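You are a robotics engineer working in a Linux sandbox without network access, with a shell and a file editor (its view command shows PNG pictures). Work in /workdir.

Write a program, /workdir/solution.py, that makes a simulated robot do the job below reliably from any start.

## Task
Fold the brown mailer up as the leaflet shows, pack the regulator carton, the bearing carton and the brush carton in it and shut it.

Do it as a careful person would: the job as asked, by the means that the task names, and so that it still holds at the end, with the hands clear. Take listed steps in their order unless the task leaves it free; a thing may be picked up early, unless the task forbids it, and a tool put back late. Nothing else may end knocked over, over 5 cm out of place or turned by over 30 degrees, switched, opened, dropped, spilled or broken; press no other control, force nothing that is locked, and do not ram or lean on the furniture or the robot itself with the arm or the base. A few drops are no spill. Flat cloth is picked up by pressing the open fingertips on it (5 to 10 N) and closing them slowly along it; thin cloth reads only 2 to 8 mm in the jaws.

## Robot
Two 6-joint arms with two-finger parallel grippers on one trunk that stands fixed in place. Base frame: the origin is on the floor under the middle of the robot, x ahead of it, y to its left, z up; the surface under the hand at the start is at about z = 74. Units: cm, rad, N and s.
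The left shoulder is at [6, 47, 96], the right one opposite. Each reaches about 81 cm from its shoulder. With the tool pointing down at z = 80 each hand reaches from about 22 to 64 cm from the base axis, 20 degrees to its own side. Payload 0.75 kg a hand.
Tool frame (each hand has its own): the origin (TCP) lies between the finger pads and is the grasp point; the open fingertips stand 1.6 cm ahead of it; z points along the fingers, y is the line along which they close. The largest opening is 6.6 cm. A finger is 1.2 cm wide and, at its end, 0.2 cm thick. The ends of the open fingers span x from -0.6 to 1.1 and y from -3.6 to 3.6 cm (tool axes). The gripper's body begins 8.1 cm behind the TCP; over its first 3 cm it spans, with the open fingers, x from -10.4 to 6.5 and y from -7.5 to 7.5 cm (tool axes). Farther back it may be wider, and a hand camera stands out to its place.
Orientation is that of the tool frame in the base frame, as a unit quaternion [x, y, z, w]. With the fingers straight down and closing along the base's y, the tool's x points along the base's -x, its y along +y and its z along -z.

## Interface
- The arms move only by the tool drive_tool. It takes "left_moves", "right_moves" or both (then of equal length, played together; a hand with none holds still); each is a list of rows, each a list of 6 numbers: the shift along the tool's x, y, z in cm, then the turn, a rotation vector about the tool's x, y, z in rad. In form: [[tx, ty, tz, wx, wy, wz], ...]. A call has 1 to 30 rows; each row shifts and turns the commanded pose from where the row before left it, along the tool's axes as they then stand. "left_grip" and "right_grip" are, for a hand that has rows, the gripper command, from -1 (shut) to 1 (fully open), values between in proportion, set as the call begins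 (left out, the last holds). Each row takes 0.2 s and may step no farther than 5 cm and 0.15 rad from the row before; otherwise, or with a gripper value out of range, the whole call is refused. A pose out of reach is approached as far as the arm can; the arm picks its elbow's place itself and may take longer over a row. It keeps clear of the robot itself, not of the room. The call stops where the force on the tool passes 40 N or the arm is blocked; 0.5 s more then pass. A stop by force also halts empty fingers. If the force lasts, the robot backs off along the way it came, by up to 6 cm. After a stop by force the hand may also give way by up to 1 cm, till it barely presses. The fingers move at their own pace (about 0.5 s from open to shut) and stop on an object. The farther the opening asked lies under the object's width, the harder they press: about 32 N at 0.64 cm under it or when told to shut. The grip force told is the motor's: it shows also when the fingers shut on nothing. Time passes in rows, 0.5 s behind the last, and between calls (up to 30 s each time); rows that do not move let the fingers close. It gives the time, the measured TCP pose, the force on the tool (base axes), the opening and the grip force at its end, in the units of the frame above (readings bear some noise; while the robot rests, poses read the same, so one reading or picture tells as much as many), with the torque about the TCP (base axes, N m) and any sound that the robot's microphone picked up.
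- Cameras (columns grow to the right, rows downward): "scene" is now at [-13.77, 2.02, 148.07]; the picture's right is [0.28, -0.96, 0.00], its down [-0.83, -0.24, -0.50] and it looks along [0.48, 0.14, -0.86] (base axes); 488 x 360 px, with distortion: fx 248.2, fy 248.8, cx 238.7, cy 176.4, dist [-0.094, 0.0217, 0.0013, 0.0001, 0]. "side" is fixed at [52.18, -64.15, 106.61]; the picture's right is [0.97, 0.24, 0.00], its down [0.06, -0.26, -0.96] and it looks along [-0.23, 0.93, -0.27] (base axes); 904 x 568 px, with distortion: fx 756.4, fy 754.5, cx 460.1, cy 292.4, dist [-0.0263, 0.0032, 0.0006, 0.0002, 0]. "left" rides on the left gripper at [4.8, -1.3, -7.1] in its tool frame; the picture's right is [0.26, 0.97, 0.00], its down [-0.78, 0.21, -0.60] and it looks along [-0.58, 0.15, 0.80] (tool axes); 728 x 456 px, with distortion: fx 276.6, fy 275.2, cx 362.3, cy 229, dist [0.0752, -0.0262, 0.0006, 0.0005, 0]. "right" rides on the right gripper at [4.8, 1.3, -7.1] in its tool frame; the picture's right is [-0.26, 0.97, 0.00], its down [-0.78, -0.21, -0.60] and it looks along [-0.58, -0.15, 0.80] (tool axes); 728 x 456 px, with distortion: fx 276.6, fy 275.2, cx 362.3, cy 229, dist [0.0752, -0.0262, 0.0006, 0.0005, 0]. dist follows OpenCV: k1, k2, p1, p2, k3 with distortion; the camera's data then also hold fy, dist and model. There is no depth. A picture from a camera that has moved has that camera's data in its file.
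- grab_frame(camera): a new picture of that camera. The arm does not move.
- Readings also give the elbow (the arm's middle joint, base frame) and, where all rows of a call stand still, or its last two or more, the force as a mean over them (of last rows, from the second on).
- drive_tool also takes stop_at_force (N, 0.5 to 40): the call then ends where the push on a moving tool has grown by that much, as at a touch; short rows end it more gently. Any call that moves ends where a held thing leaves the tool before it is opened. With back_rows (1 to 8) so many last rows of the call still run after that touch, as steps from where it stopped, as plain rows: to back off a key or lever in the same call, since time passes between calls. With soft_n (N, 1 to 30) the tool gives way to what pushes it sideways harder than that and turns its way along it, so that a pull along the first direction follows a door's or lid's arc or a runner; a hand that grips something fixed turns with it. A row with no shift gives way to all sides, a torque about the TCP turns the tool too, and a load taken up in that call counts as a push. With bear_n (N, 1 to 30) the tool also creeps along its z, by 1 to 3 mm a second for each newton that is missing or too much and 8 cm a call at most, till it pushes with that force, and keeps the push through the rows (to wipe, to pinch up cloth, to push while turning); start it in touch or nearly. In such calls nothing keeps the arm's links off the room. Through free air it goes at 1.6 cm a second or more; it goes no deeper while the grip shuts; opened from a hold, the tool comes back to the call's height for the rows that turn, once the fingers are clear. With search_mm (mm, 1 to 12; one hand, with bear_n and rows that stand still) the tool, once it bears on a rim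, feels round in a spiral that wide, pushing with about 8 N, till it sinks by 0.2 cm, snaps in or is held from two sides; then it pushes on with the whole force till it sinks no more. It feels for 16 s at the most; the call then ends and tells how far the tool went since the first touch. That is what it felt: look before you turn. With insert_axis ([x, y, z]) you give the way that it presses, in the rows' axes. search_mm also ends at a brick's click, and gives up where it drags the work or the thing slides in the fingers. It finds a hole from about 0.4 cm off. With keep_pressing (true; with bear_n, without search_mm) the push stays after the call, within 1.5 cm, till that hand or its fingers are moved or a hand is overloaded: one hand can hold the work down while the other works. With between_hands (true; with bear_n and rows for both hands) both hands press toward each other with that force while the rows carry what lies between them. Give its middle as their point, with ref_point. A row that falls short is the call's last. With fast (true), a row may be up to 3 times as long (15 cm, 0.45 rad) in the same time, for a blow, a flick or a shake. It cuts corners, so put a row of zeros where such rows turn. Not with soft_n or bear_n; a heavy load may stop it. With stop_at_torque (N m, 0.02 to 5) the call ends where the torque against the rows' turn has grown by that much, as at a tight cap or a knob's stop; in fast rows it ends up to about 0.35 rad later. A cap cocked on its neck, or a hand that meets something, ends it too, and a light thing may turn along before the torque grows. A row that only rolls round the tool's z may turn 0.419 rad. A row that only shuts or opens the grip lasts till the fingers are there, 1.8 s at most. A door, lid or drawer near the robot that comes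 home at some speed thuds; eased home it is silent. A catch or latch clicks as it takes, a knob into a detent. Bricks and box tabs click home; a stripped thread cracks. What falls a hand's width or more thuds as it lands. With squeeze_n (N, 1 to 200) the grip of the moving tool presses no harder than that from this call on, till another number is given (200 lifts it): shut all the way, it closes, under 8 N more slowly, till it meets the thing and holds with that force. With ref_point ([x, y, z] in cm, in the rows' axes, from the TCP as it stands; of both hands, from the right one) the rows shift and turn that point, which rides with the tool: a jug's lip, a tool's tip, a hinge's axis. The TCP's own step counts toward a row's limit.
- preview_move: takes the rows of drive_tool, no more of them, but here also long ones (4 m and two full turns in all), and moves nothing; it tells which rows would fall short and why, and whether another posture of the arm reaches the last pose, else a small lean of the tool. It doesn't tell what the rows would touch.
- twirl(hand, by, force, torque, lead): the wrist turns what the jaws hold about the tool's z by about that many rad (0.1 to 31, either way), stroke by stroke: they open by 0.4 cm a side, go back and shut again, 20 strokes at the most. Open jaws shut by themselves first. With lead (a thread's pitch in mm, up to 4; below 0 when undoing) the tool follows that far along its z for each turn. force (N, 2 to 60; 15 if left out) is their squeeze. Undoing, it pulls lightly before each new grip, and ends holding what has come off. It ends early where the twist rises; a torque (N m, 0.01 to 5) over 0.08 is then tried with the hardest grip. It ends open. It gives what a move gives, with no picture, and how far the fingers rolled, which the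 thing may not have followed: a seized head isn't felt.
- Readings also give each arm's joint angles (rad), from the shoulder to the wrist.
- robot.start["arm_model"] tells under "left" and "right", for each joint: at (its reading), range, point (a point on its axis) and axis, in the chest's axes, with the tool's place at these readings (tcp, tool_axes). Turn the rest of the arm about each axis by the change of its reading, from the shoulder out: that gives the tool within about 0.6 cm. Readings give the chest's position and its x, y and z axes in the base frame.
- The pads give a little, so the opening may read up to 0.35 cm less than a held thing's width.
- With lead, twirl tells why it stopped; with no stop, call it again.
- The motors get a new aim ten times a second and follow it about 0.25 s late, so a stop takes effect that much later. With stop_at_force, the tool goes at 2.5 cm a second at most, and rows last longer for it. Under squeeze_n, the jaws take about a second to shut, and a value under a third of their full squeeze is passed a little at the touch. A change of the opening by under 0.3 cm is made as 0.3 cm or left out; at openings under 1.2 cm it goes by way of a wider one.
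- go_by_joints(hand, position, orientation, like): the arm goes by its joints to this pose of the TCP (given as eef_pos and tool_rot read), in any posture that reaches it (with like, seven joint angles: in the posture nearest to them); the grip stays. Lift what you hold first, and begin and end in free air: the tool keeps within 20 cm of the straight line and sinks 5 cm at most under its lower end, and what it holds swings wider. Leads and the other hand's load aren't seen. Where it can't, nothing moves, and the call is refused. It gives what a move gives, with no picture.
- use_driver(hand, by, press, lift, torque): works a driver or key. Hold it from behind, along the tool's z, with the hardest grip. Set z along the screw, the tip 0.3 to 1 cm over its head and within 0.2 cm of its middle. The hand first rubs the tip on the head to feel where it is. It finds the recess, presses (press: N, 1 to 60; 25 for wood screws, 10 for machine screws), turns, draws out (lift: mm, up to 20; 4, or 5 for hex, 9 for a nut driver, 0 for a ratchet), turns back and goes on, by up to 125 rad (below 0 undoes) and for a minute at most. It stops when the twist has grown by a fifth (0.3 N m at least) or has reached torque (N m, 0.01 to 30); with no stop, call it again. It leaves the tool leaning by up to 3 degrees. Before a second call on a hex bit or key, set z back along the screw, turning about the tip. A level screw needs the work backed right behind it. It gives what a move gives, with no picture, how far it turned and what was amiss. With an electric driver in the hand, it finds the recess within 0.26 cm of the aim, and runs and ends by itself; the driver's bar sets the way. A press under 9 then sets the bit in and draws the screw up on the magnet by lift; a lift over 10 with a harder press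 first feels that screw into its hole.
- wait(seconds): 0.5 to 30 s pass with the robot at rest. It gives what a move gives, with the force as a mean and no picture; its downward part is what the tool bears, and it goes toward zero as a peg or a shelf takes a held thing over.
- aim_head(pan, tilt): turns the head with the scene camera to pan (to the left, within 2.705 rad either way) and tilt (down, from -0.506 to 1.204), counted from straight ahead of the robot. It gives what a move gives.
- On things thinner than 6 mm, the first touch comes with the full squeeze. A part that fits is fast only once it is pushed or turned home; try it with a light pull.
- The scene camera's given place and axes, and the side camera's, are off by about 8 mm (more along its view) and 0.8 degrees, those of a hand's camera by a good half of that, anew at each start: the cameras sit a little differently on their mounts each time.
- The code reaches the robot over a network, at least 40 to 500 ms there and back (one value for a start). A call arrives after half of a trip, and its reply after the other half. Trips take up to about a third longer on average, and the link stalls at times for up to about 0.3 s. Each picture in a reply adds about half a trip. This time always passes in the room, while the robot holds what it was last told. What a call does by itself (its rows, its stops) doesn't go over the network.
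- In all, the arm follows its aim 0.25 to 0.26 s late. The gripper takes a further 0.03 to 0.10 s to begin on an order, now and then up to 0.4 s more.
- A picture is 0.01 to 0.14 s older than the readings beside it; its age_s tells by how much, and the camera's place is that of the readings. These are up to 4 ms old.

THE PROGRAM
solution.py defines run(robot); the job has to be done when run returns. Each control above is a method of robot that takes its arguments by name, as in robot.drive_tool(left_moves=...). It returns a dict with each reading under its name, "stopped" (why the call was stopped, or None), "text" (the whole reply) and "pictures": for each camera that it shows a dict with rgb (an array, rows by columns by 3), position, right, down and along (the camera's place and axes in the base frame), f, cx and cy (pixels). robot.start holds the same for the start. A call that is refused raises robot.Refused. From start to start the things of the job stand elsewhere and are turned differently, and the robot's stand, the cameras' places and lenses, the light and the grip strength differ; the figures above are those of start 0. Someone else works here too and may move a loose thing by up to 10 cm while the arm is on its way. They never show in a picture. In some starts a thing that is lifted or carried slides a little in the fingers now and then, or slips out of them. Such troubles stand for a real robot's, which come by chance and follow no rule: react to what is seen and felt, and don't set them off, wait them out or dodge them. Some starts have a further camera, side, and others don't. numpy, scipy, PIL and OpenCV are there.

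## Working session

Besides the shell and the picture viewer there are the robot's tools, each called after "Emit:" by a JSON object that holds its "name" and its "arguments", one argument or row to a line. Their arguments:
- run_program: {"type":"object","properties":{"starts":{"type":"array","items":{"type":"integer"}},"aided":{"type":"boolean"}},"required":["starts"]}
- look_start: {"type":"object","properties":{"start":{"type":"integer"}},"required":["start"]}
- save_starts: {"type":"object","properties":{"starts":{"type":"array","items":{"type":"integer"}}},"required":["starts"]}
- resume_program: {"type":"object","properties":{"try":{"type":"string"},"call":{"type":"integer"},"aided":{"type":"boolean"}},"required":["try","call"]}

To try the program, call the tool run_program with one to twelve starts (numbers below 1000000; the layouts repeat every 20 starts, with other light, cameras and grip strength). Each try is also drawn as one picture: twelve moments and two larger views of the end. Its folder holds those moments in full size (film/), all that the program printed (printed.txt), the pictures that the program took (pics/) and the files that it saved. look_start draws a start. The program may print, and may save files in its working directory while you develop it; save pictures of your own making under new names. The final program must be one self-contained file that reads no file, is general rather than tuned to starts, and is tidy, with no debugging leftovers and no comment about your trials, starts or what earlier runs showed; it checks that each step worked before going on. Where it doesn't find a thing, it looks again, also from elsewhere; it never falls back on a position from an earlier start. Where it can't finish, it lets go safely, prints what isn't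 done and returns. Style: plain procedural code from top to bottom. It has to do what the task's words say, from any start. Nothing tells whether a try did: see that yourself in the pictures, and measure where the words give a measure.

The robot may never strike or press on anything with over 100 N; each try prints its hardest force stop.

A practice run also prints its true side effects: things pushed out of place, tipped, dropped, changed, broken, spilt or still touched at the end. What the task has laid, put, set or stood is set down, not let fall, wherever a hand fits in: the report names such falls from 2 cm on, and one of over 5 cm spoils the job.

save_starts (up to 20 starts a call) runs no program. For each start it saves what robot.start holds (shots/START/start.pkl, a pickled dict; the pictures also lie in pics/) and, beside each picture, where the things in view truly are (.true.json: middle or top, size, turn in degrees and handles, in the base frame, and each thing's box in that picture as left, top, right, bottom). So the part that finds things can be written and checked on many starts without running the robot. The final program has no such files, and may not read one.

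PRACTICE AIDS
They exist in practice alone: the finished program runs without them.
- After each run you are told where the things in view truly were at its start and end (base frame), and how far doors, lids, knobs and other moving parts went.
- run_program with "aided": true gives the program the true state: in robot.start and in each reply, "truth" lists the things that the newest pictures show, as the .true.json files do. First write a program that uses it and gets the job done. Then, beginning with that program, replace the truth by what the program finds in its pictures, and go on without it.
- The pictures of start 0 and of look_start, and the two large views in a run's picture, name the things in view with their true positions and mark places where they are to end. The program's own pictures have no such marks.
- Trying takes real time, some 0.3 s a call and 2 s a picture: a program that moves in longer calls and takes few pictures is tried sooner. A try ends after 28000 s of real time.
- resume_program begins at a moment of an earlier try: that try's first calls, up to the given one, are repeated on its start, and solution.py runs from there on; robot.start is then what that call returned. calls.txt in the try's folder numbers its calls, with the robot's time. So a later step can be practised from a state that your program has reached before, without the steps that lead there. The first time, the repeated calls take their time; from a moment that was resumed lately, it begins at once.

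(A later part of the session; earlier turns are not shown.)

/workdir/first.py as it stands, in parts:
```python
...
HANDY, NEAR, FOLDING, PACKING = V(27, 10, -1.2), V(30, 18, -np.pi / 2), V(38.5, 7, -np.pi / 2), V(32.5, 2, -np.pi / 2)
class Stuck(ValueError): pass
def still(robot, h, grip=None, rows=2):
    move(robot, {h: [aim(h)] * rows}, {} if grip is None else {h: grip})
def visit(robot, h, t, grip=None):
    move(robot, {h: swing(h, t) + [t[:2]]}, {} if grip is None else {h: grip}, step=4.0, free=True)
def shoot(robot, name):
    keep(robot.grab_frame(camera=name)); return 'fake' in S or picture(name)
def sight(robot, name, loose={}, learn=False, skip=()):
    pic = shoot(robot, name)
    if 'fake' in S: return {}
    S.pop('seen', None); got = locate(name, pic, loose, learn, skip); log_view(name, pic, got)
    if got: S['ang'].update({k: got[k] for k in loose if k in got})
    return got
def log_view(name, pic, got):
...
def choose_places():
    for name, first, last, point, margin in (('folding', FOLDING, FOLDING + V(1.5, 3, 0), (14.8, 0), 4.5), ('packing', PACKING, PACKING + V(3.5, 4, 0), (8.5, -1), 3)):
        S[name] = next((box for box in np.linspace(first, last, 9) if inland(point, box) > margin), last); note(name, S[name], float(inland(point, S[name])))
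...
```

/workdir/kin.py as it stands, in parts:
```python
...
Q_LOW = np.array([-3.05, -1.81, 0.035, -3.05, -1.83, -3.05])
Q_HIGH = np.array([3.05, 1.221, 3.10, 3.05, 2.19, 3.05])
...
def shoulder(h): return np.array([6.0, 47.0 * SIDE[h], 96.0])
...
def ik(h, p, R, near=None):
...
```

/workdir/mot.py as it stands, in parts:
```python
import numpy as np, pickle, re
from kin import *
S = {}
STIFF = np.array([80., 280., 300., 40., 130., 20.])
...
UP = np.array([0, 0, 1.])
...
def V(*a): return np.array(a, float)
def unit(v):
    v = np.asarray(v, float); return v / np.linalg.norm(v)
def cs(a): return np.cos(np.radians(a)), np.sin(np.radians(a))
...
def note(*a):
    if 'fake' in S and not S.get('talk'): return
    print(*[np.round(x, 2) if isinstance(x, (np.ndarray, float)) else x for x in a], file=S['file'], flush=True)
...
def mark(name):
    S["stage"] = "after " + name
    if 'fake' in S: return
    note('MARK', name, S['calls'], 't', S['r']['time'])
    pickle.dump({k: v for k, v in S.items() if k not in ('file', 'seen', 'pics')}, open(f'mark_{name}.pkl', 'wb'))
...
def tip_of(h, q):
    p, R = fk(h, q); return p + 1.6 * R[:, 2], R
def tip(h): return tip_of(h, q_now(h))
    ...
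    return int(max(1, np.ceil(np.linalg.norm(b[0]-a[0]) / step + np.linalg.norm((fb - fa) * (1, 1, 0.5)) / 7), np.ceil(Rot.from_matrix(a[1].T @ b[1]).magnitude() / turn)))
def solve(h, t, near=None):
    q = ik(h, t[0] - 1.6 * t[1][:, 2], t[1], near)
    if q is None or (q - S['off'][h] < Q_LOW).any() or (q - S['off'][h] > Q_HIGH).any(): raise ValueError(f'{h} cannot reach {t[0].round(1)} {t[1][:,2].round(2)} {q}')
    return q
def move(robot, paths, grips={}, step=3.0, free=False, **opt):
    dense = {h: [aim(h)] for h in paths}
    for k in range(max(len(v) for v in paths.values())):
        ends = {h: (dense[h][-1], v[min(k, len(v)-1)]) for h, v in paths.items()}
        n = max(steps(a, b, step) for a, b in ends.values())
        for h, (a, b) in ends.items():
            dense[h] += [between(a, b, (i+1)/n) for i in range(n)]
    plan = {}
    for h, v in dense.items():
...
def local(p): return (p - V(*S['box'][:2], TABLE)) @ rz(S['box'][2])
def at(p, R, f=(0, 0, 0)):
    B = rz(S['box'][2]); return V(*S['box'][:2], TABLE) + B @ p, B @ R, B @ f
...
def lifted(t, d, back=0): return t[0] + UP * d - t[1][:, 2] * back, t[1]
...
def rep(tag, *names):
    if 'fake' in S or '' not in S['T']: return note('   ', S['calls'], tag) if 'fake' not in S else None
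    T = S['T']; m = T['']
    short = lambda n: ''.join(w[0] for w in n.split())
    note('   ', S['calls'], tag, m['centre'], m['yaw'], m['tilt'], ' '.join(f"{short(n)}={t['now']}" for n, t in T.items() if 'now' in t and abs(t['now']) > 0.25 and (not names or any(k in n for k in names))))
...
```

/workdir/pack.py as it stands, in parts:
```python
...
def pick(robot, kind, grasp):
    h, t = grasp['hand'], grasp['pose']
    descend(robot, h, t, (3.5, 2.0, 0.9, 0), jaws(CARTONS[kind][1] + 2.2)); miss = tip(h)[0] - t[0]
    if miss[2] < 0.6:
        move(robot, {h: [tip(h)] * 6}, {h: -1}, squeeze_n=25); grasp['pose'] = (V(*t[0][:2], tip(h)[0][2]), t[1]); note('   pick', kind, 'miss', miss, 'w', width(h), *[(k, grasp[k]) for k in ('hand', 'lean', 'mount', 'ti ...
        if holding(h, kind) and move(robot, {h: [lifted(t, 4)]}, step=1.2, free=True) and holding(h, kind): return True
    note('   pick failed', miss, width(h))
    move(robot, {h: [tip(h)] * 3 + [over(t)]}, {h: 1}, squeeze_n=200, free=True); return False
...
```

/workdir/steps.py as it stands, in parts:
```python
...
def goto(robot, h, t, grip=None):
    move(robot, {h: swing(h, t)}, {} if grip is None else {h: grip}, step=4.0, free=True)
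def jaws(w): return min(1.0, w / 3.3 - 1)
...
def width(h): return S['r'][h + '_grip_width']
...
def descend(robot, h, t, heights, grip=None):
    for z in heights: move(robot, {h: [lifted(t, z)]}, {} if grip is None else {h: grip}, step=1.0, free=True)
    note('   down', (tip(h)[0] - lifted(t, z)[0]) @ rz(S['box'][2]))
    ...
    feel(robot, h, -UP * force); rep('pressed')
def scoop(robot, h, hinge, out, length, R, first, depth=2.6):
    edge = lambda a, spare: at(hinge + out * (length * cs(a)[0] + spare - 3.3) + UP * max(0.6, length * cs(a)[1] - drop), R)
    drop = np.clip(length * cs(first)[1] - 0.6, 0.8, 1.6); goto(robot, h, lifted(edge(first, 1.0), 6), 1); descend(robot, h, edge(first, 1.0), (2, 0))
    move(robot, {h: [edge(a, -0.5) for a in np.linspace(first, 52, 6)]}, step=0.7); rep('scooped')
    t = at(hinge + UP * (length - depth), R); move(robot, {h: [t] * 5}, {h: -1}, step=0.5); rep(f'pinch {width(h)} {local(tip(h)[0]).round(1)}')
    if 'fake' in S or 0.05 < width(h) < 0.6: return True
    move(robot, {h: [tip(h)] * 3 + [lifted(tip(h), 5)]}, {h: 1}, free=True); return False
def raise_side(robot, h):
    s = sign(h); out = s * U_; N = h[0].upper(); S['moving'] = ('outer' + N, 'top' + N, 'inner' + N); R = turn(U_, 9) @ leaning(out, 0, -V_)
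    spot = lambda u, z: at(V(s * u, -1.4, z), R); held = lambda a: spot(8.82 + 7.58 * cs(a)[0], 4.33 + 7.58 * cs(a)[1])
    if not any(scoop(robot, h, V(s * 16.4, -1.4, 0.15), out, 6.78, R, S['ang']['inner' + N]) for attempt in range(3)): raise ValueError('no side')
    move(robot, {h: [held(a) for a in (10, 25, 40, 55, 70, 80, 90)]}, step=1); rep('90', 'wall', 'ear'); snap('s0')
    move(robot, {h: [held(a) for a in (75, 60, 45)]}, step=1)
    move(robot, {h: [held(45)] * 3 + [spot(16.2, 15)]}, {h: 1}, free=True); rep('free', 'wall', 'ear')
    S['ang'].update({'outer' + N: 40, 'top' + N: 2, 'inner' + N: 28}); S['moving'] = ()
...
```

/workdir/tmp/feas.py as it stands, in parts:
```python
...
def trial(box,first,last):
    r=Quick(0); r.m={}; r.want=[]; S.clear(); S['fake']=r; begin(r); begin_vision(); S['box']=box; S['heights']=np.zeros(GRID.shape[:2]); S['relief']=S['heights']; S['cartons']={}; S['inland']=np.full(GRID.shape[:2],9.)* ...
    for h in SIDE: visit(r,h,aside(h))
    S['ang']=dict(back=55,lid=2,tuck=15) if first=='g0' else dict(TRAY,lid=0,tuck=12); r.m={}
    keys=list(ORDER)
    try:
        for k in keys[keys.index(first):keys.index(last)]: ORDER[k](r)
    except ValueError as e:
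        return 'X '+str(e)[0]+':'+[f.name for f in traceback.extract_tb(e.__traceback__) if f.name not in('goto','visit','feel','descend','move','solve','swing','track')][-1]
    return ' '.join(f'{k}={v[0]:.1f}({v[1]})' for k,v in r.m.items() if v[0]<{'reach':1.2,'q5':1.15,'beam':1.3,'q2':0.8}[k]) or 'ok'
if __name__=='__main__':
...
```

```bash
cd /workdir && python - <<'E'
m=open('mot.py').read()
a=m.index("def solve"); b=m.index("def move")
m=m[:a]+'''class Stuck(ValueError): pass
def solve(h, t, near=None):
    low, high = Q_LOW + S['off'][h] + 0.02, Q_HIGH + S['off'][h] - 0.02
    q = ik(h, t[0] - 1.6 * t[1][:, 2], t[1], near)
    if q is not None and (q > low).all() and (q < high).all() and (near is None or abs(q - near).max() < 1): return q
    guess = near if near is not None else q if q is not None else ik(h, t[0] - 1.6 * t[1][:, 2] + 4 * unit(shoulder(h) - t[0]), t[1])
    def miss(q):
        p, R = tip_of(h, q); return np.r_[p - t[0], 2 * Rot.from_matrix(R.T @ t[1]).as_rotvec()]
    fit = guess is not None and least_squares(miss, np.clip(guess, low, high), bounds=(low, high))
    if not fit or np.linalg.norm(fit.fun) > 0.36: raise Stuck(f'the {h} hand cannot reach {t[0].round(1)}')
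    S['bent'] = max(S.get('bent', 0), np.linalg.norm(fit.fun) * 28.6)
    return fit.x
'''+m[b:]
m=m.replace("from kin import *","from kin import *\nfrom scipy.optimize import least_squares")
m=m.replace("note('MARK', name, S['calls'], 't', S['r']['time'])","note('MARK', name, S['calls'], 't', S['r']['time'], 'bent', round(S.pop('bent', 0), 1))")
open('mot.py','w').write(m)
f=open('first.py').read()
f=f.replace("class Stuck(ValueError): pass\n","")
f=f.replace("FOLDING + V(1.5, 3, 0), (14.8, 0), 4.5)","FOLDING + V(1.7, 1.2, 0), (14.8, 0), 6)").replace("PACKING + V(3.5, 4, 0), (8.5, -1), 3)","PACKING + V(3.5, -0.3, 0), (3, -5), 5.5)")
open('first.py','w').write(f)
t=open('tmp/feas.py').read()
t=t.replace("    return ' '.join(f'{k}","    return f\"bent {S.get('bent',0):.1f} \"+' '.join(f'{k}").replace("str(e)[0]","str(e)[4]")
open('tmp/feas.py','w').write(t)
E
(EDGE=0 python tmp/feas.py g0 box "(-93,-87)" "(39.2,41.2)" "(7.2,9.5)" > tmp/f1.txt &  python tmp/feas.py g0 box "(-93,-87)" "(38,40)" "(6,8.5)" > tmp/f2.txt; wait); cat tmp/f1.txt tmp/f2.txt; python lg.py 059_start0 "v:z" | grep -vE "view|^MARK" | grep -E "aim|pick|put|rake|clear|to \[|lost|top |free|iron 2|shut|squeezed|pressed" | cut -c1-150
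```

```text
-93 39.2 7.2 bent 0.0 beam=0.9(r:push_ear)
-93 39.2 9.5 bent 2.1 beam=0.9(r:push_ear)
-93 41.2 7.2 bent 1.6 q2=0.4(l:overfold_back) reach=0.5(l:overfold_back)
-93 41.2 9.5 bent 2.3 q2=0.4(l:overfold_back) reach=1.1(l:overfold_back)
-87 39.2 7.2 bent 0.0 beam=0.9(l:push_ear)
-87 39.2 9.5 bent 1.9 q2=0.4(r:right_back) beam=0.9(l:push_ear)
-87 41.2 7.2 bent 3.7 q2=0.4(r:right_back) reach=1.2(r:right_back)
-87 41.2 9.5 bent 7.7 q2=0.4(r:right_back) reach=0.9(r:right_back)
-93 38 6 bent 0.0 beam=0.0(r:push_ear)
-93 38 8.5 bent 1.0 beam=0.0(r:push_ear)
-93 40 6 bent 0.0 q2=0.6(l:overfold_back)
-93 40 8.5 bent 1.3 q2=0.4(r:rock)
-87 38 6 bent 1.0 beam=0.0(l:push_ear)
-87 38 8.5 bent 1.4 beam=0.0(l:push_ear)
-87 40 6 bent 0.0 
-87 40 8.5 bent 2.4 q2=0.4(r:right_back)
clear regulator [regulator, bearing, brush]
 pick regulator miss [-0.39 -0.13 -0.26] w 5.12 (hand, right) (lean, 22) (mount, -1) (tilt, 0)
 to [55. -6.5 -140.44]
 put regulator [0.08 0.14 0.01] 5.12 [-5.4, -5.0, 1.3]
clear bearing [bearing, brush]
55 l aim [16.6 24.04 8.64] err [-0.33 -0.26 -1.59] F [-7. -3. 1.] w 6.61
 pick bearing miss [0.03 -0.06 0.08] w 0.25 (hand, left) (lean, 12) (mount, -1) (tilt, 0)
 pick failed [0.03 -0.06 0.08] 0.25
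clear bearing [bearing, brush]
 pick bearing miss [0.17 -0.16 0.22] w 4.76 (hand, left) (lean, 30) (mount, -1) (tilt, 0)
72 l aim [25.73 25.82 4.9] err [-0.81 -0.18 -1.77] F [9. 2. -3.] w 4.76
 to [64. 11.5 148.54]
 put bearing [0.54 -0.36 0.67] 4.76 [1.1, -0.3, 1.2]
79 l aim [25.47 24.86 2.66] err [-0.57 -0.34 -1.45] F [10. 1. -4.] w 5.24
80 l aim [25.47 24.86 4.66] err [-0.79 -0.42 -1.87] F [1. -0. -3.] w 5.24
clear brush [brush]
 rake brush 42
clear brush [brush]
 pick brush miss [-0.04 0.15 -0.11] w 3.5 (hand, left) (lean, 22) (mount, -1) (tilt, 0)
 to [58. 7. 142.44]
 put brush [0.19 0. 0.04] 3.5 [-6.5, 5.1, 1.9]
 125 squeezed [-0.01 -0.08 0.09] w 5.96 11.9 @28.8,13.7,74.2 -48/0 
134 l aim [4.3 23.51 2.66] err [-0.48 1.36 1.41] F [-12. -0. 29.] w 0.67
 170 free @38.6,7.7,74.1 -91/0 l=1 bw=53 tf=12
 181 squeezed [0.23 -0.03 0.09] w 5.68 11.6 
 194 squeezed [-0.13 -0.13 0.1] w 5.82 10.4 
 208 squeezed [-0.1 -0.09 0.1] w 5.82 10.8 
 232 top 
 233 free lbe=-29 bw=78 rbe=-29
 245 free fw=47
 252 top 
 253 free rfe=-9 fw=84 lfe=-9
 263 free lbe=87
 270 free lfe=84
 277 pressed 
 287 free rbe=81
293 r aim [4.72 -4.78 2.9] err [0.59 1.15 0.11] F [6. 1. 4.] w 0.0
 294 free rfe=83
 304 free rfe=85 riw=36 rwt=1 row=38 rbe=81
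 308 free 
 313 iron 29 [5.8 -1.1 8.2] [4. 1. 30.] riw=37 rwt=86
 314 iron 27 [5.6 -1.2 7.4] [2. 0. 24.] riw=25 rwt=94 row=88
 315 iron 24 [5.6 -1.2 7.] [-3. 1. 16.] 
 316 free riw=37 rwt=51
 325 shut w 0.81 32.2 [8.3 -2.5 1.7] riw=112 rwt=68 row=90
329 r aim [8.4 -2.42 1.41] err [-0.1 -0.15 0.] F [2. -2. 13.] w 0.9 heard: click, click
 331 free l=1
 338 pressed 
347 l aim [-16.4 -1.4 4.33] err [-2.57 0.8 0.81] F [-2. -2. 0.] w 1.51 stopped in row 3 (left hand): the force on the tool passed its limit at 47 N (t
 356 free @38.0,7.5,74.2 -92/0 low=42 lwt=1 liw=38 lfe=86
 360 iron 29 [-5.5 -1. 8.5] [-2. 1. 26.] lwt=86 liw=39
 361 iron 27 [-5.5 -1.1 7.7] [5. 7. 19.] low=86 lwt=91 liw=23
 362 iron 24 [-5.4 -1.1 7.3] [5. 2. 19.] liw=26
 363 free lwt=49 liw=39
 372 shut w 0.81 31.3 [-8.3 -2.9 2.] @37.6,7.9,74.3 -91/1 low=90 lwt=69 liw=111
376 l aim [-8.4 -2.42 1.42] err [0.2 -0.51 -0.06] F [1. -1. 13.] w 0.9 heard: click, click
 378 free 
 pick regulator miss [-0.07 0.11 -0.2] w 5.12 (hand, right) (lean, 22) (mount, -1) (tilt, 0)
398 r aim [7.82 22.75 4.84] err [0.59 -0.19 -1.12] F [-4. 4. -3.] w 5.12
 to [47.5 -11. -79.07]
 put regulator [0.01 -0.05 -0.04] 5.12 [-5.7, -3.8, 5.5]
 pick regulator miss [0.13 0.09 0.15] w 5.12 (hand, right) (lean, 0) (mount, -1) (tilt, 0)
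 put regulator [-0.1 0.09 0.03] 5.12 [-2.5, -5.7, 3.5]
 pick bearing miss [0.29 -0.29 0.54] w 4.51 (hand, left) (lean, 30) (mount, -1) (tilt, 0)
437 l aim [-9.57 31.8 4.9] err [-0.52 -0.59 -1.81] F [4. 7. -3.] w 4.51
 to [53.5 16. 206.89]
 put bearing [-0.03 0.02 -0.03] 4.51 [-3.8, 3.5, 1.8]
 pick bearing miss [-0.22 0.08 -0.24] w 4.51 (hand, left) (lean, 0) (mount, -1) (tilt, 0)
 put bearing [-0.06 -0.01 0.2] 4.51 [-1.2, 2.9, 7.3]
 pick brush miss [-0.1 0.14 -0.1] w 3.7 (hand, left) (lean, 22) (mount, 1) (tilt, 0)
 to [50.5 11.5 51.42]
 put brush [0.03 0.07 -0.04] 3.7 [-7.3, 4.3, 3.6]
 pick brush miss [-0.1 -0.01 -0.07] w 3.5 (hand, left) (lean, 0) (mount, -1) (tilt, 0)
 put brush [-0.11 -0.5 0.47] 3.5 [0.1, 0.1, 9.7]
499 l aim [3.1 -1.5 2.53] err [-0.72 -0.36 -1.43] F [-0. -0. -3.] w 4.2
 523 squeezed w 1.01 0.9 [3.3 5.3 13.2] rlw=172
 541 squeezed w 1.01 0.1 [-3.2 5.3 13.3] @32.8,1.9,74.2 -92/0 llw=171
566 r aim [0.69 -1.33 10.42] err [-0.82 -0.92 0.21] F [-6. -0. 0.] w 4.06
567 r aim [0.79 -1.71 9.36] err [-0.87 -0.97 0.26] F [-5. -1. 3.] w 4.03
568 r aim [0.85 -2.12 8.2] err [-1.05 -0.87 1.18] F [1. -1. 1.] w 4.03 stopped in row 1 (right hand): the held thing left the tool; the commanded pose
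 574 pressed [0.4 -4.4 7.1] [-0.5, -3.7, 22.8] 
 575 free 
```

```bash
cd /workdir && python lg.py 059_start0 "v:c" | sed -n 8,22p | cut -c1-170; python lg.py 059_start0 "sh:k0" | cut -c1-170; python lg.py 059_start0 "s2:s3" | cut -c1-200;  python lg.py 059_start0 "bs:z" | cut -c1-150
```

```text
 view 16 right regulator [49.15 -6.32 87.71] 0.76 true ([49.3, -6.3, 75.0], 87.0)
 pick regulator miss [-0.39 -0.13 -0.26] w 5.12 (hand, right) (lean, 22) (mount, -1) (tilt, 0)
 to [55. -6.5 -140.44]
 put regulator [0.08 0.14 0.01] 5.12 [-5.4, -5.0, 1.3]
clear bearing [bearing, brush]
55 l aim [16.6 24.04 8.64] err [-0.33 -0.26 -1.59] F [-7. -3. 1.] w 6.61
 view 17 left bearing [58.71 16.72 45.97] 0.75 true ([58.9, 16.7, 74.8], 136.0)
 pick bearing miss [0.03 -0.06 0.08] w 0.25 (hand, left) (lean, 12) (mount, -1) (tilt, 0)
 pick failed [0.03 -0.06 0.08] 0.25
clear bearing [bearing, brush]
 view 18 left bearing [64.88 12. 41.91] 0.73 true ([65.0, 11.9, 74.8], 134.0)
 view 19 left bearing [64.9 11.98 43.17] 0.78 true ([65.0, 11.9, 74.8], 134.0)
 pick bearing miss [0.17 -0.16 0.22] w 4.76 (hand, left) (lean, 30) (mount, -1) (tilt, 0)
72 l aim [25.73 25.82 4.9] err [-0.81 -0.18 -1.77] F [9. 2. -3.] w 4.76
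 to [64. 11.5 148.54]
MARK sh 113 t 174.6
steady 15 14 -3 0 90
 view 26 left n75/1.0 wrong=0.0 tuck=-0.8 [28.77 13.82 -48.17] err [-0.03 0.12 -0.17]
 125 squeezed [-0.01 -0.08 0.09] w 5.96 11.9 @28.8,13.7,74.2 -48/0 
 126 48 [0.1 -0.24 -0.18] w 5.94 11.7 tf=47
 127 set tf=19
 view 27 left n57/1.0 wrong=0.0 tuck=18.2 [28.75 13.86 -48.23] err [-0.05 0.16 -0.23]
 133 scooped l=4 tf=37
134 l aim [4.3 23.51 2.66] err [-0.48 1.36 1.41] F [-12. -0. 29.] w 0.67
 134 pinch 0.67 [3.8 24.9 4.1] tf=72
 view 28 left n67/1.0 wrong=0.0 tuck=36.7 [28.69 13.82 -47.91] err [-0.11 0.22 0.09]
 141 scooped tf=46
 142 pinch 0.22 [4.1 23.7 3.4] tf=86
MARK k0 144 t 232.9
MARK s2 331 t 619.4
 view 45 right n137/0.9 wrong=7.5 [37.72 7.17 -91.42] err [-0.18 -0.33 0.58]
 337 held 0.22 @37.9,7.6,74.2 -91/0 rfe=90 riw=100 rwt=80 row=90 lbe=86 bw=88 fw=90 tf=10 liw=15 lfe=84 rbe=90
 338 pressed 
 339 left alone 
 view 46 left n139/0.9 wrong=1.6 innerL=12.3 [37.64 7.99 -91.93] err [-0.26 0.39 -0.93]
 346 scooped lwt=7 liw=38
347 l aim [-16.4 -1.4 4.33] err [-2.57 0.8 0.81] F [-2. -2. 0.] w 1.51 stopped in row 3 (left hand): the force on the tool passed its limit at 47 N (the readings are from after the 
 347 pinch 1.51 [-19. -0.6 5.1] @38.1,7.3,74.1 -93/0 liw=48
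 352 scooped liw=41
 353 pinch 0.2 [-16. -1.3 4.6] lwt=11 liw=78
 354 90 @38.4,7.2,74.2 -92/0 low=80 lwt=-3 liw=14 lfe=89
 356 free @38.0,7.5,74.2 -92/0 low=42 lwt=1 liw=38 lfe=86
MARK s3 356 t 676.1
MARK bs 556 t 1070.3
 559 [-0.1 -1.2 18.3] miss [0.1 -0.2 -0.1] F [1.0, 0.4, 2.2] @32.9,1.8,74.1 -91/0 llw=88 l=32 tf=46 rlw=89
 560 [-0.1 -1.6 17.1] miss [0.1 -0. -0.] F [1.8, 1.1, 2.0] tf=50
 561 [-0.1 -1.8 16.1] miss [0.1 0.1 -0.1] F [-0.4, 0.5, 2.7] tf=63
 562 [-0.1 -2. 14.8] miss [0.1 0.3 -0.1] F [0.0, 1.3, 2.7] l=38 tf=76
 563 [-0.2 -2. 13.6] miss [0.2 0.4 -0.1] F [-1.2, 1.0, 4.5] l=43 tf=89
 564 [-0.1 -1.9 12.6] miss [0.1 0.3 -0.1] F [-1.7, 2.1, 3.9] l=48 tf=100
 565 [-0.2 -1.8 11.5] miss [0.2 0.1 0.1] F [-1.8, 1.8, 4.4] l=54 tf=110
566 r aim [0.69 -1.33 10.42] err [-0.82 -0.92 0.21] F [-6. -0. 0.] w 4.06
 566 [-0.1 -2.3 10.6] miss [0.1 0.1 0.] F [-0.1, 6.5, 0.5] l=61
567 r aim [0.79 -1.71 9.36] err [-0.87 -0.97 0.26] F [-5. -1. 3.] w 4.03
 567 [-0.1 -2.7 9.6] miss [0.1 0.1 -0.] F [-1.3, 4.9, 2.6] l=68
568 r aim [0.85 -2.12 8.2] err [-1.05 -0.87 1.18] F [1. -1. 1.] w 4.03 stopped in row 1 (right hand): the held thing left the tool; the commanded pose
 568 [-0.2 -3. 9.4] miss [0.2 -0.1 -0.9] F [-1.4, -1.3, 0.6] tf=106
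 569 up 
 570 open 
 571 80 [2.6, 0.6, 3.1] l=81 tf=98
 572 87 [0.4, 0.7, 5.4] l=88 tf=92
 573 92 [-0.2, -2.4, 8.7] l=91 tf=88
 574 pressed [0.4 -4.4 7.1] [-0.5, -3.7, 22.8] 
 575 free 
 578 end rfe=90 riw=99 rwt=80 row=90 lbe=90 bw=90 fw=89 low=90 lwt=80 liw=100 lfe=90 rbe=90
MARK z 578 t 1101.5
```

```bash
cd /workdir && python - <<'E'
s=open('steps.py').read()
a=s.index("def scoop"); b=s.index("def raise_side")
s=s[:a]+'''def scoop(robot, h, hinge, out, length, R, first, depth=2.6):
    edge = lambda a, spare: at(hinge + out * (length * cs(a)[0] + spare - 3.3) + UP * max(0.6, length * cs(a)[1] - drop), R)
    drop = np.clip(length * cs(first)[1] - 0.6, 0.8, 1.6); goto(robot, h, lifted(edge(first, 1.0), 6), 1); descend(robot, h, edge(first, 1.0), (2, 0))
    move(robot, {h: [edge(a, np.interp(a, (50, 76), (-0.5, 0.2))) for a in np.linspace(first, 76, 9)]}, step=0.7); rep('scooped')
    t = at(hinge + UP * (length - depth), R)
    move(robot, {h: [at(hinge + UP * (length - drop - 0.3), R), t]}, {h: jaws(2.4)}, step=0.7); rep('astride')
    move(robot, {h: [t] * 4}, {h: -1}); rep(f'pinch {width(h)} {local(tip(h)[0]).round(1)}')
    if 'fake' in S or 0.05 < width(h) < 0.6: return True
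    move(robot, {h: [tip(h)] * 3 + [lifted(tip(h), 5)]}, {h: 1}, free=True); return False
'''+s[b:]
open('steps.py','w').write(s)
p=open('pack.py').read()
p=p.replace("[lifted(t, 4)]","[lifted(t, 4.6)]")
open('pack.py','w').write(p)
E
python dry.py 4 o0 | grep -v snap | tail -22; python dry.py 2 | tail -1
```

```text
[('run', 3), ('go', 68), ('stage_n', 48), ('pack', 174)] the bearing carton is out of reach
   k0 carry_by_tuck<stage_d hands=0.2
   g0 bend_overhang<lift_edge r:table=-2.9
   g0 still<bend_overhang r:table=-1.9
   g0 rock<lift_edge lb:wingL=0.3
   d fold_over<fold_front lb:lid=-0.1 lb:tuck=-0.1 lb:wingR=0.1
   f push_ear<stage_g lb:wingL=-0.1 lb:tuck=0.3 l:table=0.4
   e2 push_ear<stage_h rb:wingR=-0.1 r:table=0.4
   s2 raise_side<stage_k lb:tuck=0.1
   s3 iron<lock_side lb:wingL=0.0
   box haul<stage_m rb:lid=-0.1
   m put<pack rb:tuck=-0.1 rb:lid=0.1
   m descend<put rb:lid=0.1 rb:tuck=-0.1
time 687 calls 338
time 723 calls 357
```

View /workdir/tmp/d.png

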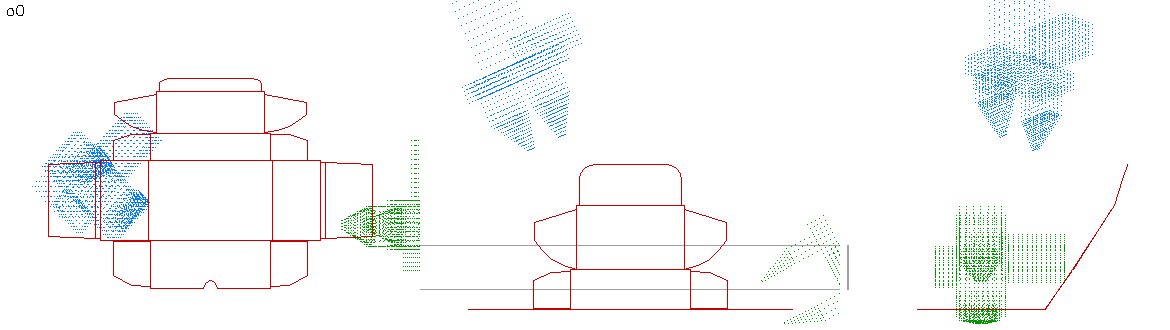

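```bash
cd /workdir; wc -l *.py; cat pack.py
```

```text
   23 dev.py
  117 dry.py
  161 first.py
   25 geo.py
   71 job.py
   48 kin.py
   18 lg.py
    5 matplotlib_free.py
  138 mot.py
   39 mot0.py
  180 pack.py
   73 plan.py
   11 show.py
    3 solution.py
  236 steps.py
   11 tools_mont.py
    5 views.py
  176 vis.py
   56 vis0.py
 1396 total
from first import *
TRAY = dict(front=90, back=90, **{n + s: 90 for n in ('outer', 'top', 'inner', 'frontear', 'backear') for s in 'LR'})
SLOTS = {'regulator': (-2.2, 0.1, 0.3), 'bearing': (-2.8, -1.5, 2.3), 'brush': (3.1, -0.8, 0.3)}
def paint(image, P, value=1):
    cv2.fillConvexPoly(image, cv2.convexHull(((P[:, 1::-1] - GRID[0, 0, 1::-1]) * 8).round().astype(np.int32)), value, shift=2)
def grown(image, r):
    return cv2.dilate(image, cv2.getStructuringElement(cv2.MORPH_ELLIPSE, (int(4 * r) | 1,) * 2))
def map_cartons(but=None):
    S['heights'] = S['relief'].copy()
    for kind, spot in S['cartons'].items():
        if kind != but: paint(S['heights'], cuboid(kind, spot), CARTONS[kind][2])
def spy(robot, name, kind, near=None):
    pic = shoot(robot, name)
    if 'fake' in S: return S['fake'].cartons[kind]
    got = find_carton(name, pic, kind, near); log_carton(name, pic, kind, got)
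    if not got or got[1] < (0.25 if name in SIDE else -0.15): return None
    period = np.pi / 2 if kind == 'bearing' else np.pi
    return got[0] if near is None else got[0] + UP * period * round((near[2] - got[0][2]) / period)
def log_carton(name, pic, kind, got):
    n = S['views'] = S.get('views', 0) + 1; im = pic['rgb'][:, :, ::-1].copy(); T = S['T'].get(kind + ' carton')
    pickle.dump((name, pic, kind, S['box'], S['fix'], S['T']), open(f'view_{n:03d}.pkl', 'wb'))
    if got: cv2.polylines(im, [(cv2.convexHull(lens(name, pic)[0](cuboid(kind, got[0])).astype(np.float32)) * 4).astype(np.int32)], True, (0, 0, 255), 1, cv2.LINE_AA, 2)
    cv2.putText(im, f"{n} {name} {kind}", (5, 20), 0, 0.6, (255, 255, 255), 2); cv2.imwrite(f'view_{n:03d}.jpg', im)
    note('  view', n, name, kind, *((got[0] * (1, 1, 57.3), float(got[1])) if got else ()), 'true', T and (T['centre'], T['yaw']))
def seek(robot, kind):
    for h in SIDE: visit(robot, h, aside(h), 1)
    spot = spy(robot, 'scene', kind)
    for h, yaw in (('right', 0), ('left', 0), ('right', -35), ('left', 35)):
        if spot is None:
            visit(robot, h, (aside(h)[0] + V(6, -8 * SIDE[h], 0), SQUARE @ tool(h, -40 - yaw * SIDE[h], 50, 90))); spot = spy(robot, h, kind); visit(robot, h, aside(h))
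    if spot is None: raise Stuck(f'the {kind} carton is not to be seen')
    S['cartons'][kind] = spot
def list_cartons(robot):
    S['cartons'] = {}; S['relief'] = S.get('relief', S['heights']).copy(); np.save('relief.npy', S['heights']) if 'fake' not in S else 0
    for kind, size in CARTONS.items():
        seek(robot, kind)
        S['relief'][(np.linalg.norm(GRID[..., :2] - S['cartons'][kind][:2] - (0.8, 0), axis=-1) < np.hypot(*size[:2]) / 2 + 1.8) & (S['relief'] < 3)] = 0
def astride(yaw, lean, mount, tilt=0):
    along = V(np.cos(yaw), np.sin(yaw), 0)
    return turn(along, tilt) @ pointing(UP * cs(lean)[0] + along * cs(lean)[1], along * mount)
def workable(h, t, mailer, spare=1.3):
    return all(reaches(h, x, spare) and room(x) > 0.9 and gap(h, x, mailer) > 0.8 for x in (t, over(t)))
def over(t): return lifted(t, 3, 5)
def grasps(kind, spot, mailer, square=False):
    map_cartons(kind); skews = {'regulator': (0,), 'bearing': (0, -10, 10), 'brush': (0, -12, 12, -22, 22)}[kind]
    ways = product(*([(0,)] * 3 if square else [(0, 12, 22, 30, 38, 45), skews, (0, -8, 8)]), range(0, 4, 1 if kind == 'bearing' else 2), (-1, 1), SIDE)
    for lean, skew, tilt, quarter, mount, h in sorted(ways, key=lambda w: w[0] + 2 * abs(w[1]) + 4 * abs(w[2])):
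        yaw = spot[2] + np.radians(90 * quarter + skew); R = astride(yaw, lean, mount, tilt)
        off = (1.6 * mount * (kind == 'regulator') + 0.7 * mount * (kind == 'brush')) if lean == 0 else -0.7 * cs(lean)[1]
        t = V(spot[0] + off * np.cos(yaw), spot[1] + off * np.sin(yaw), TABLE + 0.65 + 0.5 * cs(lean)[1]), R
        if workable(h, t, mailer) and height_at(t[0] + np.outer((-1, 1), R[:, 1]) * (CARTONS[kind][1] / 2 + 0.8), S['heights']).max() < 1.5 + S.get('crowded', 0):
            yield dict(hand=h, pose=t, yaw=yaw, lean=lean, mount=mount, tilt=tilt, off=off)
def put_pose(grasp, spot):
    p = V(spot[0] + grasp['off'] * np.cos(spot[2]), spot[1] + grasp['off'] * np.sin(spot[2]), grasp['pose'][0][2])
    return p, astride(spot[2], grasp['lean'], grasp['mount'], grasp['tilt'])
def free_spots(kind, banned):
    map_cartons(kind); taken = grown(((S['heights'] > 0.5) | (banned > 0)).astype(np.uint8), np.hypot(*CARTONS[kind][:2]) / 2 + 1)
    return GRID[::3, ::3][taken[::3, ::3] == 0][:, :2]
def find_put(grasp, spots, mailer, later):
    h = grasp['hand']; far = np.linalg.norm(spots - shoulder(h)[:2], axis=1); ok = far < 58.5 + 21 * cs(grasp['lean'])[1]
    cost = np.linalg.norm(spots - grasp['pose'][0][:2], axis=1) + 0.7 * np.maximum(far - 54, 0) + 0.3 * grasp['lean'] + 99 * ~ok
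    for i in np.argsort(cost)[:min(40, ok.sum())]:
        facing = np.arctan2(*(shoulder(h)[:2] - spots[i])[::-1])
        for yaw in facing + np.radians((0, 30, -30, 60, -60, 90, -90, 135, -135, 180)):
            spot = V(*spots[i], yaw); t = put_pose(grasp, spot)
            if workable(h, t, mailer, 2) and later(h, t, spot): return dict(grasp, goal=spot, cost=cost[i])
def route(h, t, mailer, load=0):
    start = aim(h)[:2]; high = lambda x, z: (V(*x[0][:2], max(x[0][2], z)), x[1]); best = (-99, [t])
    between_ = (shoulder(h) + unit((start[0] + t[0] - 2 * shoulder(h)) * (1, 1, 0)) * 42) * (1, 1, 0) + UP * 90, aside(h)[1]
    for stops in ([t], [high(start, 88), high(t, 88), t], [between_, t], [high(start, 90), aside(h), t]):
        if not all(reaches(h, x, 0.5) for x in stops[:-1]): continue
        qs = [S['aim'][h]] + [solve(h, x) for x in stops]
        path = [tip_of(h, a + (b - a) * k) for a, b in zip(qs, qs[1:]) for k in np.linspace(0, 1, 2 + int(abs(b - a).max() / 0.09))[1:]]
        worst = min(min(room(x), gap(h, x, mailer, load), x[0][2] - TABLE - height_at(x[0][None], S['heights'])[0] - load / 3) for x in path)
        if worst > best[0] + 0.2: best = worst, path
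        if worst > 0.8: break
    note('   route', float(best[0])); return best[1]
def travel(robot, h, t, grip=None, load=0):
    return move(robot, {h: route(h, t, mailer_points(), load) + [t[:2]]}, {} if grip is None else {h: grip}, step=4.0, free=True)
def holding(h, kind): return 'fake' in S or abs(width(h) - CARTONS[kind][1] + 0.1) < 0.55
def clear_of(robot, h):
    g = OTHER[h]
    if np.linalg.norm(tip(g)[0] - aside(g)[0]) > 4: travel(robot, g, aside(g), 1)
def approach(robot, kind, plan):
    for _ in range(5):
        spot = S['cartons'][kind]; job = plan(spot)
        if job is None: return None
        h = job['hand']; clear_of(robot, h); map_cartons(); travel(robot, h, over(job['pose']), 1)
        seen = spy(robot, h, kind, spot)
        if seen is None: travel(robot, h, aside(h)); seek(robot, kind); continue
        S['cartons'][kind] = seen; job = plan(seen)
        if job and job['hand'] == h and np.linalg.norm(over(job['pose'])[0] - tip(h)[0]) < 2.5 and Rot.from_matrix(job['pose'][1].T @ tip(h)[1]).magnitude() < 0.5: return job
    raise Stuck(f'no steady view of the {kind} carton')
def pick(robot, kind, grasp):
    h, t = grasp['hand'], grasp['pose']
    descend(robot, h, t, (3.5, 2.0, 0.9, 0), jaws(CARTONS[kind][1] + 2.2)); miss = tip(h)[0] - t[0]
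    if miss[2] < 0.6:
        move(robot, {h: [tip(h)] * 6}, {h: -1}, squeeze_n=25); grasp['pose'] = (V(*t[0][:2], tip(h)[0][2]), t[1]); note('   pick', kind, 'miss', miss, 'w', width(h), *[(k, grasp[k]) for k in ('hand', 'lean', 'mount', 'tilt')])
        if holding(h, kind) and move(robot, {h: [lifted(t, 4.6)]}, step=1.2, free=True) and holding(h, kind): return True
    note('   pick failed', miss, width(h))
    move(robot, {h: [tip(h)] * 3 + [over(t)]}, {h: 1}, squeeze_n=200, free=True); return False
def put(robot, kind, h, t, ways):
    arrived = travel(robot, h, ways[0], load=CARTONS[kind][0] / 2) and move(robot, {h: ways}, step=2.5, free=True)
    if not holding(h, kind):
        note('   lost', kind, width(h)); move(robot, {h: [tip(h)]}, {h: 1}, squeeze_n=200, free=True); return False
    if not arrived: raise Stuck(f'the way with the {kind} carton is blocked')
    top = ways[-1][0][2] - t[0][2]; descend(robot, h, t, [top - 1.2] + [z for z in (3.5, 1.5, 0.6, -0.15) if z < top - 2])
    done = holding(h, kind); note('   put', kind, tip(h)[0] - t[0], width(h), S['r'][h + '_contact_force'])
    move(robot, {h: [aim(h)] * 3 + [lifted(t, 2)]}, {h: jaws(CARTONS[kind][1] + 0.6)}, step=1, squeeze_n=200); move(robot, {h: ways[::-1]}, free=True)
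    if 'fake' in S: S['fake'].cartons[kind] = S['next']
    return done
def rake_plan(kind, spot, mailer):
    map_cartons(kind)
    for lean in (35, 42, 48):
        for swing_ in (0, 15, -15, 30, -30):
            for h in SIDE:
                yaw = np.arctan2(*(shoulder(h)[:2] - spot[:2])[::-1]) + np.radians(swing_); along = V(np.cos(yaw), np.sin(yaw), 0)
                a, b, c = CARTONS[kind]; skew = spot[2] - yaw
                depth = min(a / 2 / max(abs(np.cos(skew)), 0.01), b / 2 / max(abs(np.sin(skew)), 0.01)) + 1.8 * min(abs(np.tan(skew)), 1 / max(abs(np.tan(skew)), 0.01))
                t = V(*spot[:2], TABLE + c - 0.35) - along * (depth + 2.4), astride(yaw, lean, -1)
                lane = np.array([cuboid(kind, spot)[::2] + along * d for d in (2, 4, 6, 8)])
                if workable(h, t, mailer, 1.0) and height_at(lane, S['heights']).max() < 0.5: return dict(hand=h, pose=t, along=along, yaw=yaw, lean=lean)
def rake(robot, kind):
    job = approach(robot, kind, lambda spot: rake_plan(kind, spot, mailer_points()))
    if job is None: raise Stuck(f'the {kind} carton is out of reach')
    h, t = job['hand'], job['pose']; note('   rake', kind, job['lean'])
    descend(robot, h, t, (3, 1.5, 0.4), jaws(2.6)); p = t[0]
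    move(robot, {h: [(p, t[1])] + [(p + job['along'] * d - 0.3 * UP, astride(job['yaw'], job['lean'] - d, -1)) for d in (2, 9)]}, step=0.8)
    move(robot, {h: [lifted(aim(h), 3), over(aim(h))]}, {h: 1}, free=True); S['cartons'][kind] = S['cartons'][kind] + job['along'] * 7
    if 'fake' in S: S['fake'].cartons[kind] = S['cartons'][kind]
    seen = spy(robot, h, kind, S['cartons'][kind])
    if seen is not None: S['cartons'][kind] = seen
def shift_carton(robot, kind, banned, later):
    def plan(spot):
        mailer = mailer_points(); spots = free_spots(kind, banned); kinds = {}
        for grasp in grasps(kind, spot, mailer): kinds.setdefault((grasp['hand'], grasp['lean'], grasp['mount']), grasp)
        jobs = [find_put(grasp, spots, mailer, later) for grasp in kinds.values()]
        return min(filter(None, jobs), key=lambda job: job['cost'], default=None)
    job = approach(robot, kind, plan)
    if job is None: return rake(robot, kind)
    if pick(robot, kind, job):
        t = put_pose(job, job['goal']); S['next'] = job['goal']; note('   to', job['goal'] * (1, 1, 57.3))
        if put(robot, kind, job['hand'], t, [lifted(t, 4.6)]): S['cartons'][kind] = job['goal']
def swept():
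    zone = np.zeros(GRID.shape[:2], np.uint8); box = S['box'] if tuck_in_reach() else HANDY
    stops = [(S['box'], 1), (box, 1), (V(*NEAR[:2], box[2]), 1), (NEAR, 0), (S['folding'], 0)]
    if box is HANDY: paint(zone, V(*product((20, 27), (-5, 3), (0,))) @ rz(S['box'][2]).T + V(*S['box'][:2], 0))
    for (a, low), (b, _) in zip(stops, stops[1:]):
        for box in np.linspace(a, b, 16):
            for name in PANELS:
                if low or name not in LIDS: paint(zone, corners(name, {'tuck': 80}) @ rz(box[2]).T + V(*box[:2], 0))
    for u, v0, v1 in ((25.5, -6.5, 6.5), (16.5, -15, 10.5)):
        paint(zone, V((-u, v0, 0), (u, v0, 0), (u, v1, 0), (-u, v1, 0)) @ SQUARE.T + V(*S['folding'][:2], 0))
    return zone
def clear_bench(robot):
    list_cartons(robot); refind(robot); zone = swept(); tray = mailer_points(S['packing'], TRAY)
    lid = zone.copy()
    for name in PANELS: paint(lid, corners(name, {}) @ rz(S['box'][2]).T + V(*S['box'][:2], 0))
    for _ in range(8):
        handy = lambda kind, spot: any(grasps(kind, spot, tray))
        todo = [kind for kind, spot in S['cartons'].items() if height_at(cuboid(kind, spot), grown(zone, 0.8)).max() > 0.5 or not handy(kind, spot)]
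        if not todo: break
        kind = min(todo, key=lambda k: min(np.linalg.norm(S['cartons'][k][:2] - shoulder(h)[:2]) for h in SIDE)); note('clear', kind, todo)
        shift_carton(robot, kind, lid, lambda h, t, spot: workable(h, t, tray))
    else: raise Stuck('the cartons lie in the way of the mailer')
    for h in SIDE: clear_of(robot, h)
    map_cartons()
def pack(robot, kind):
    def upright(spot): return next(grasps(kind, spot, mailer_points(), True), None)
    for _ in range(7):
        job = approach(robot, kind, upright)
        if job is None:
            zone = np.zeros(GRID.shape[:2], np.uint8); paint(zone, V(*product((-11, 11), (-8, 8), (0,))) @ rz(S['box'][2]).T + V(*S['box'][:2], 0))
            shift_carton(robot, kind, zone, lambda h, t, spot: workable(h, (t[0], astride(spot[2], 0, -1)), mailer_points(), 3)); continue
        h = job['hand']
        if not pick(robot, kind, job): continue
        u, v, z = SLOTS[kind]; S['box'] = S['boxes'][h]; R = leaning(U_, 0, -V_); S['next'] = V(0, 0, 0); v -= abs(job['off']); low = job['pose'][0][2] - TABLE
        ways = [at(V(sign(h) * 19, -3, low + 4), R), at(V(sign(h) * 16, -3, low + 8.3), R), at(V(u, v, low + 8.3), R)]
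        if put(robot, kind, h, at(V(u, v, z + low), R), ways): del S['cartons'][kind]; rep('packed ' + kind); return
    raise Stuck(f'the {kind} carton is not packed')
```

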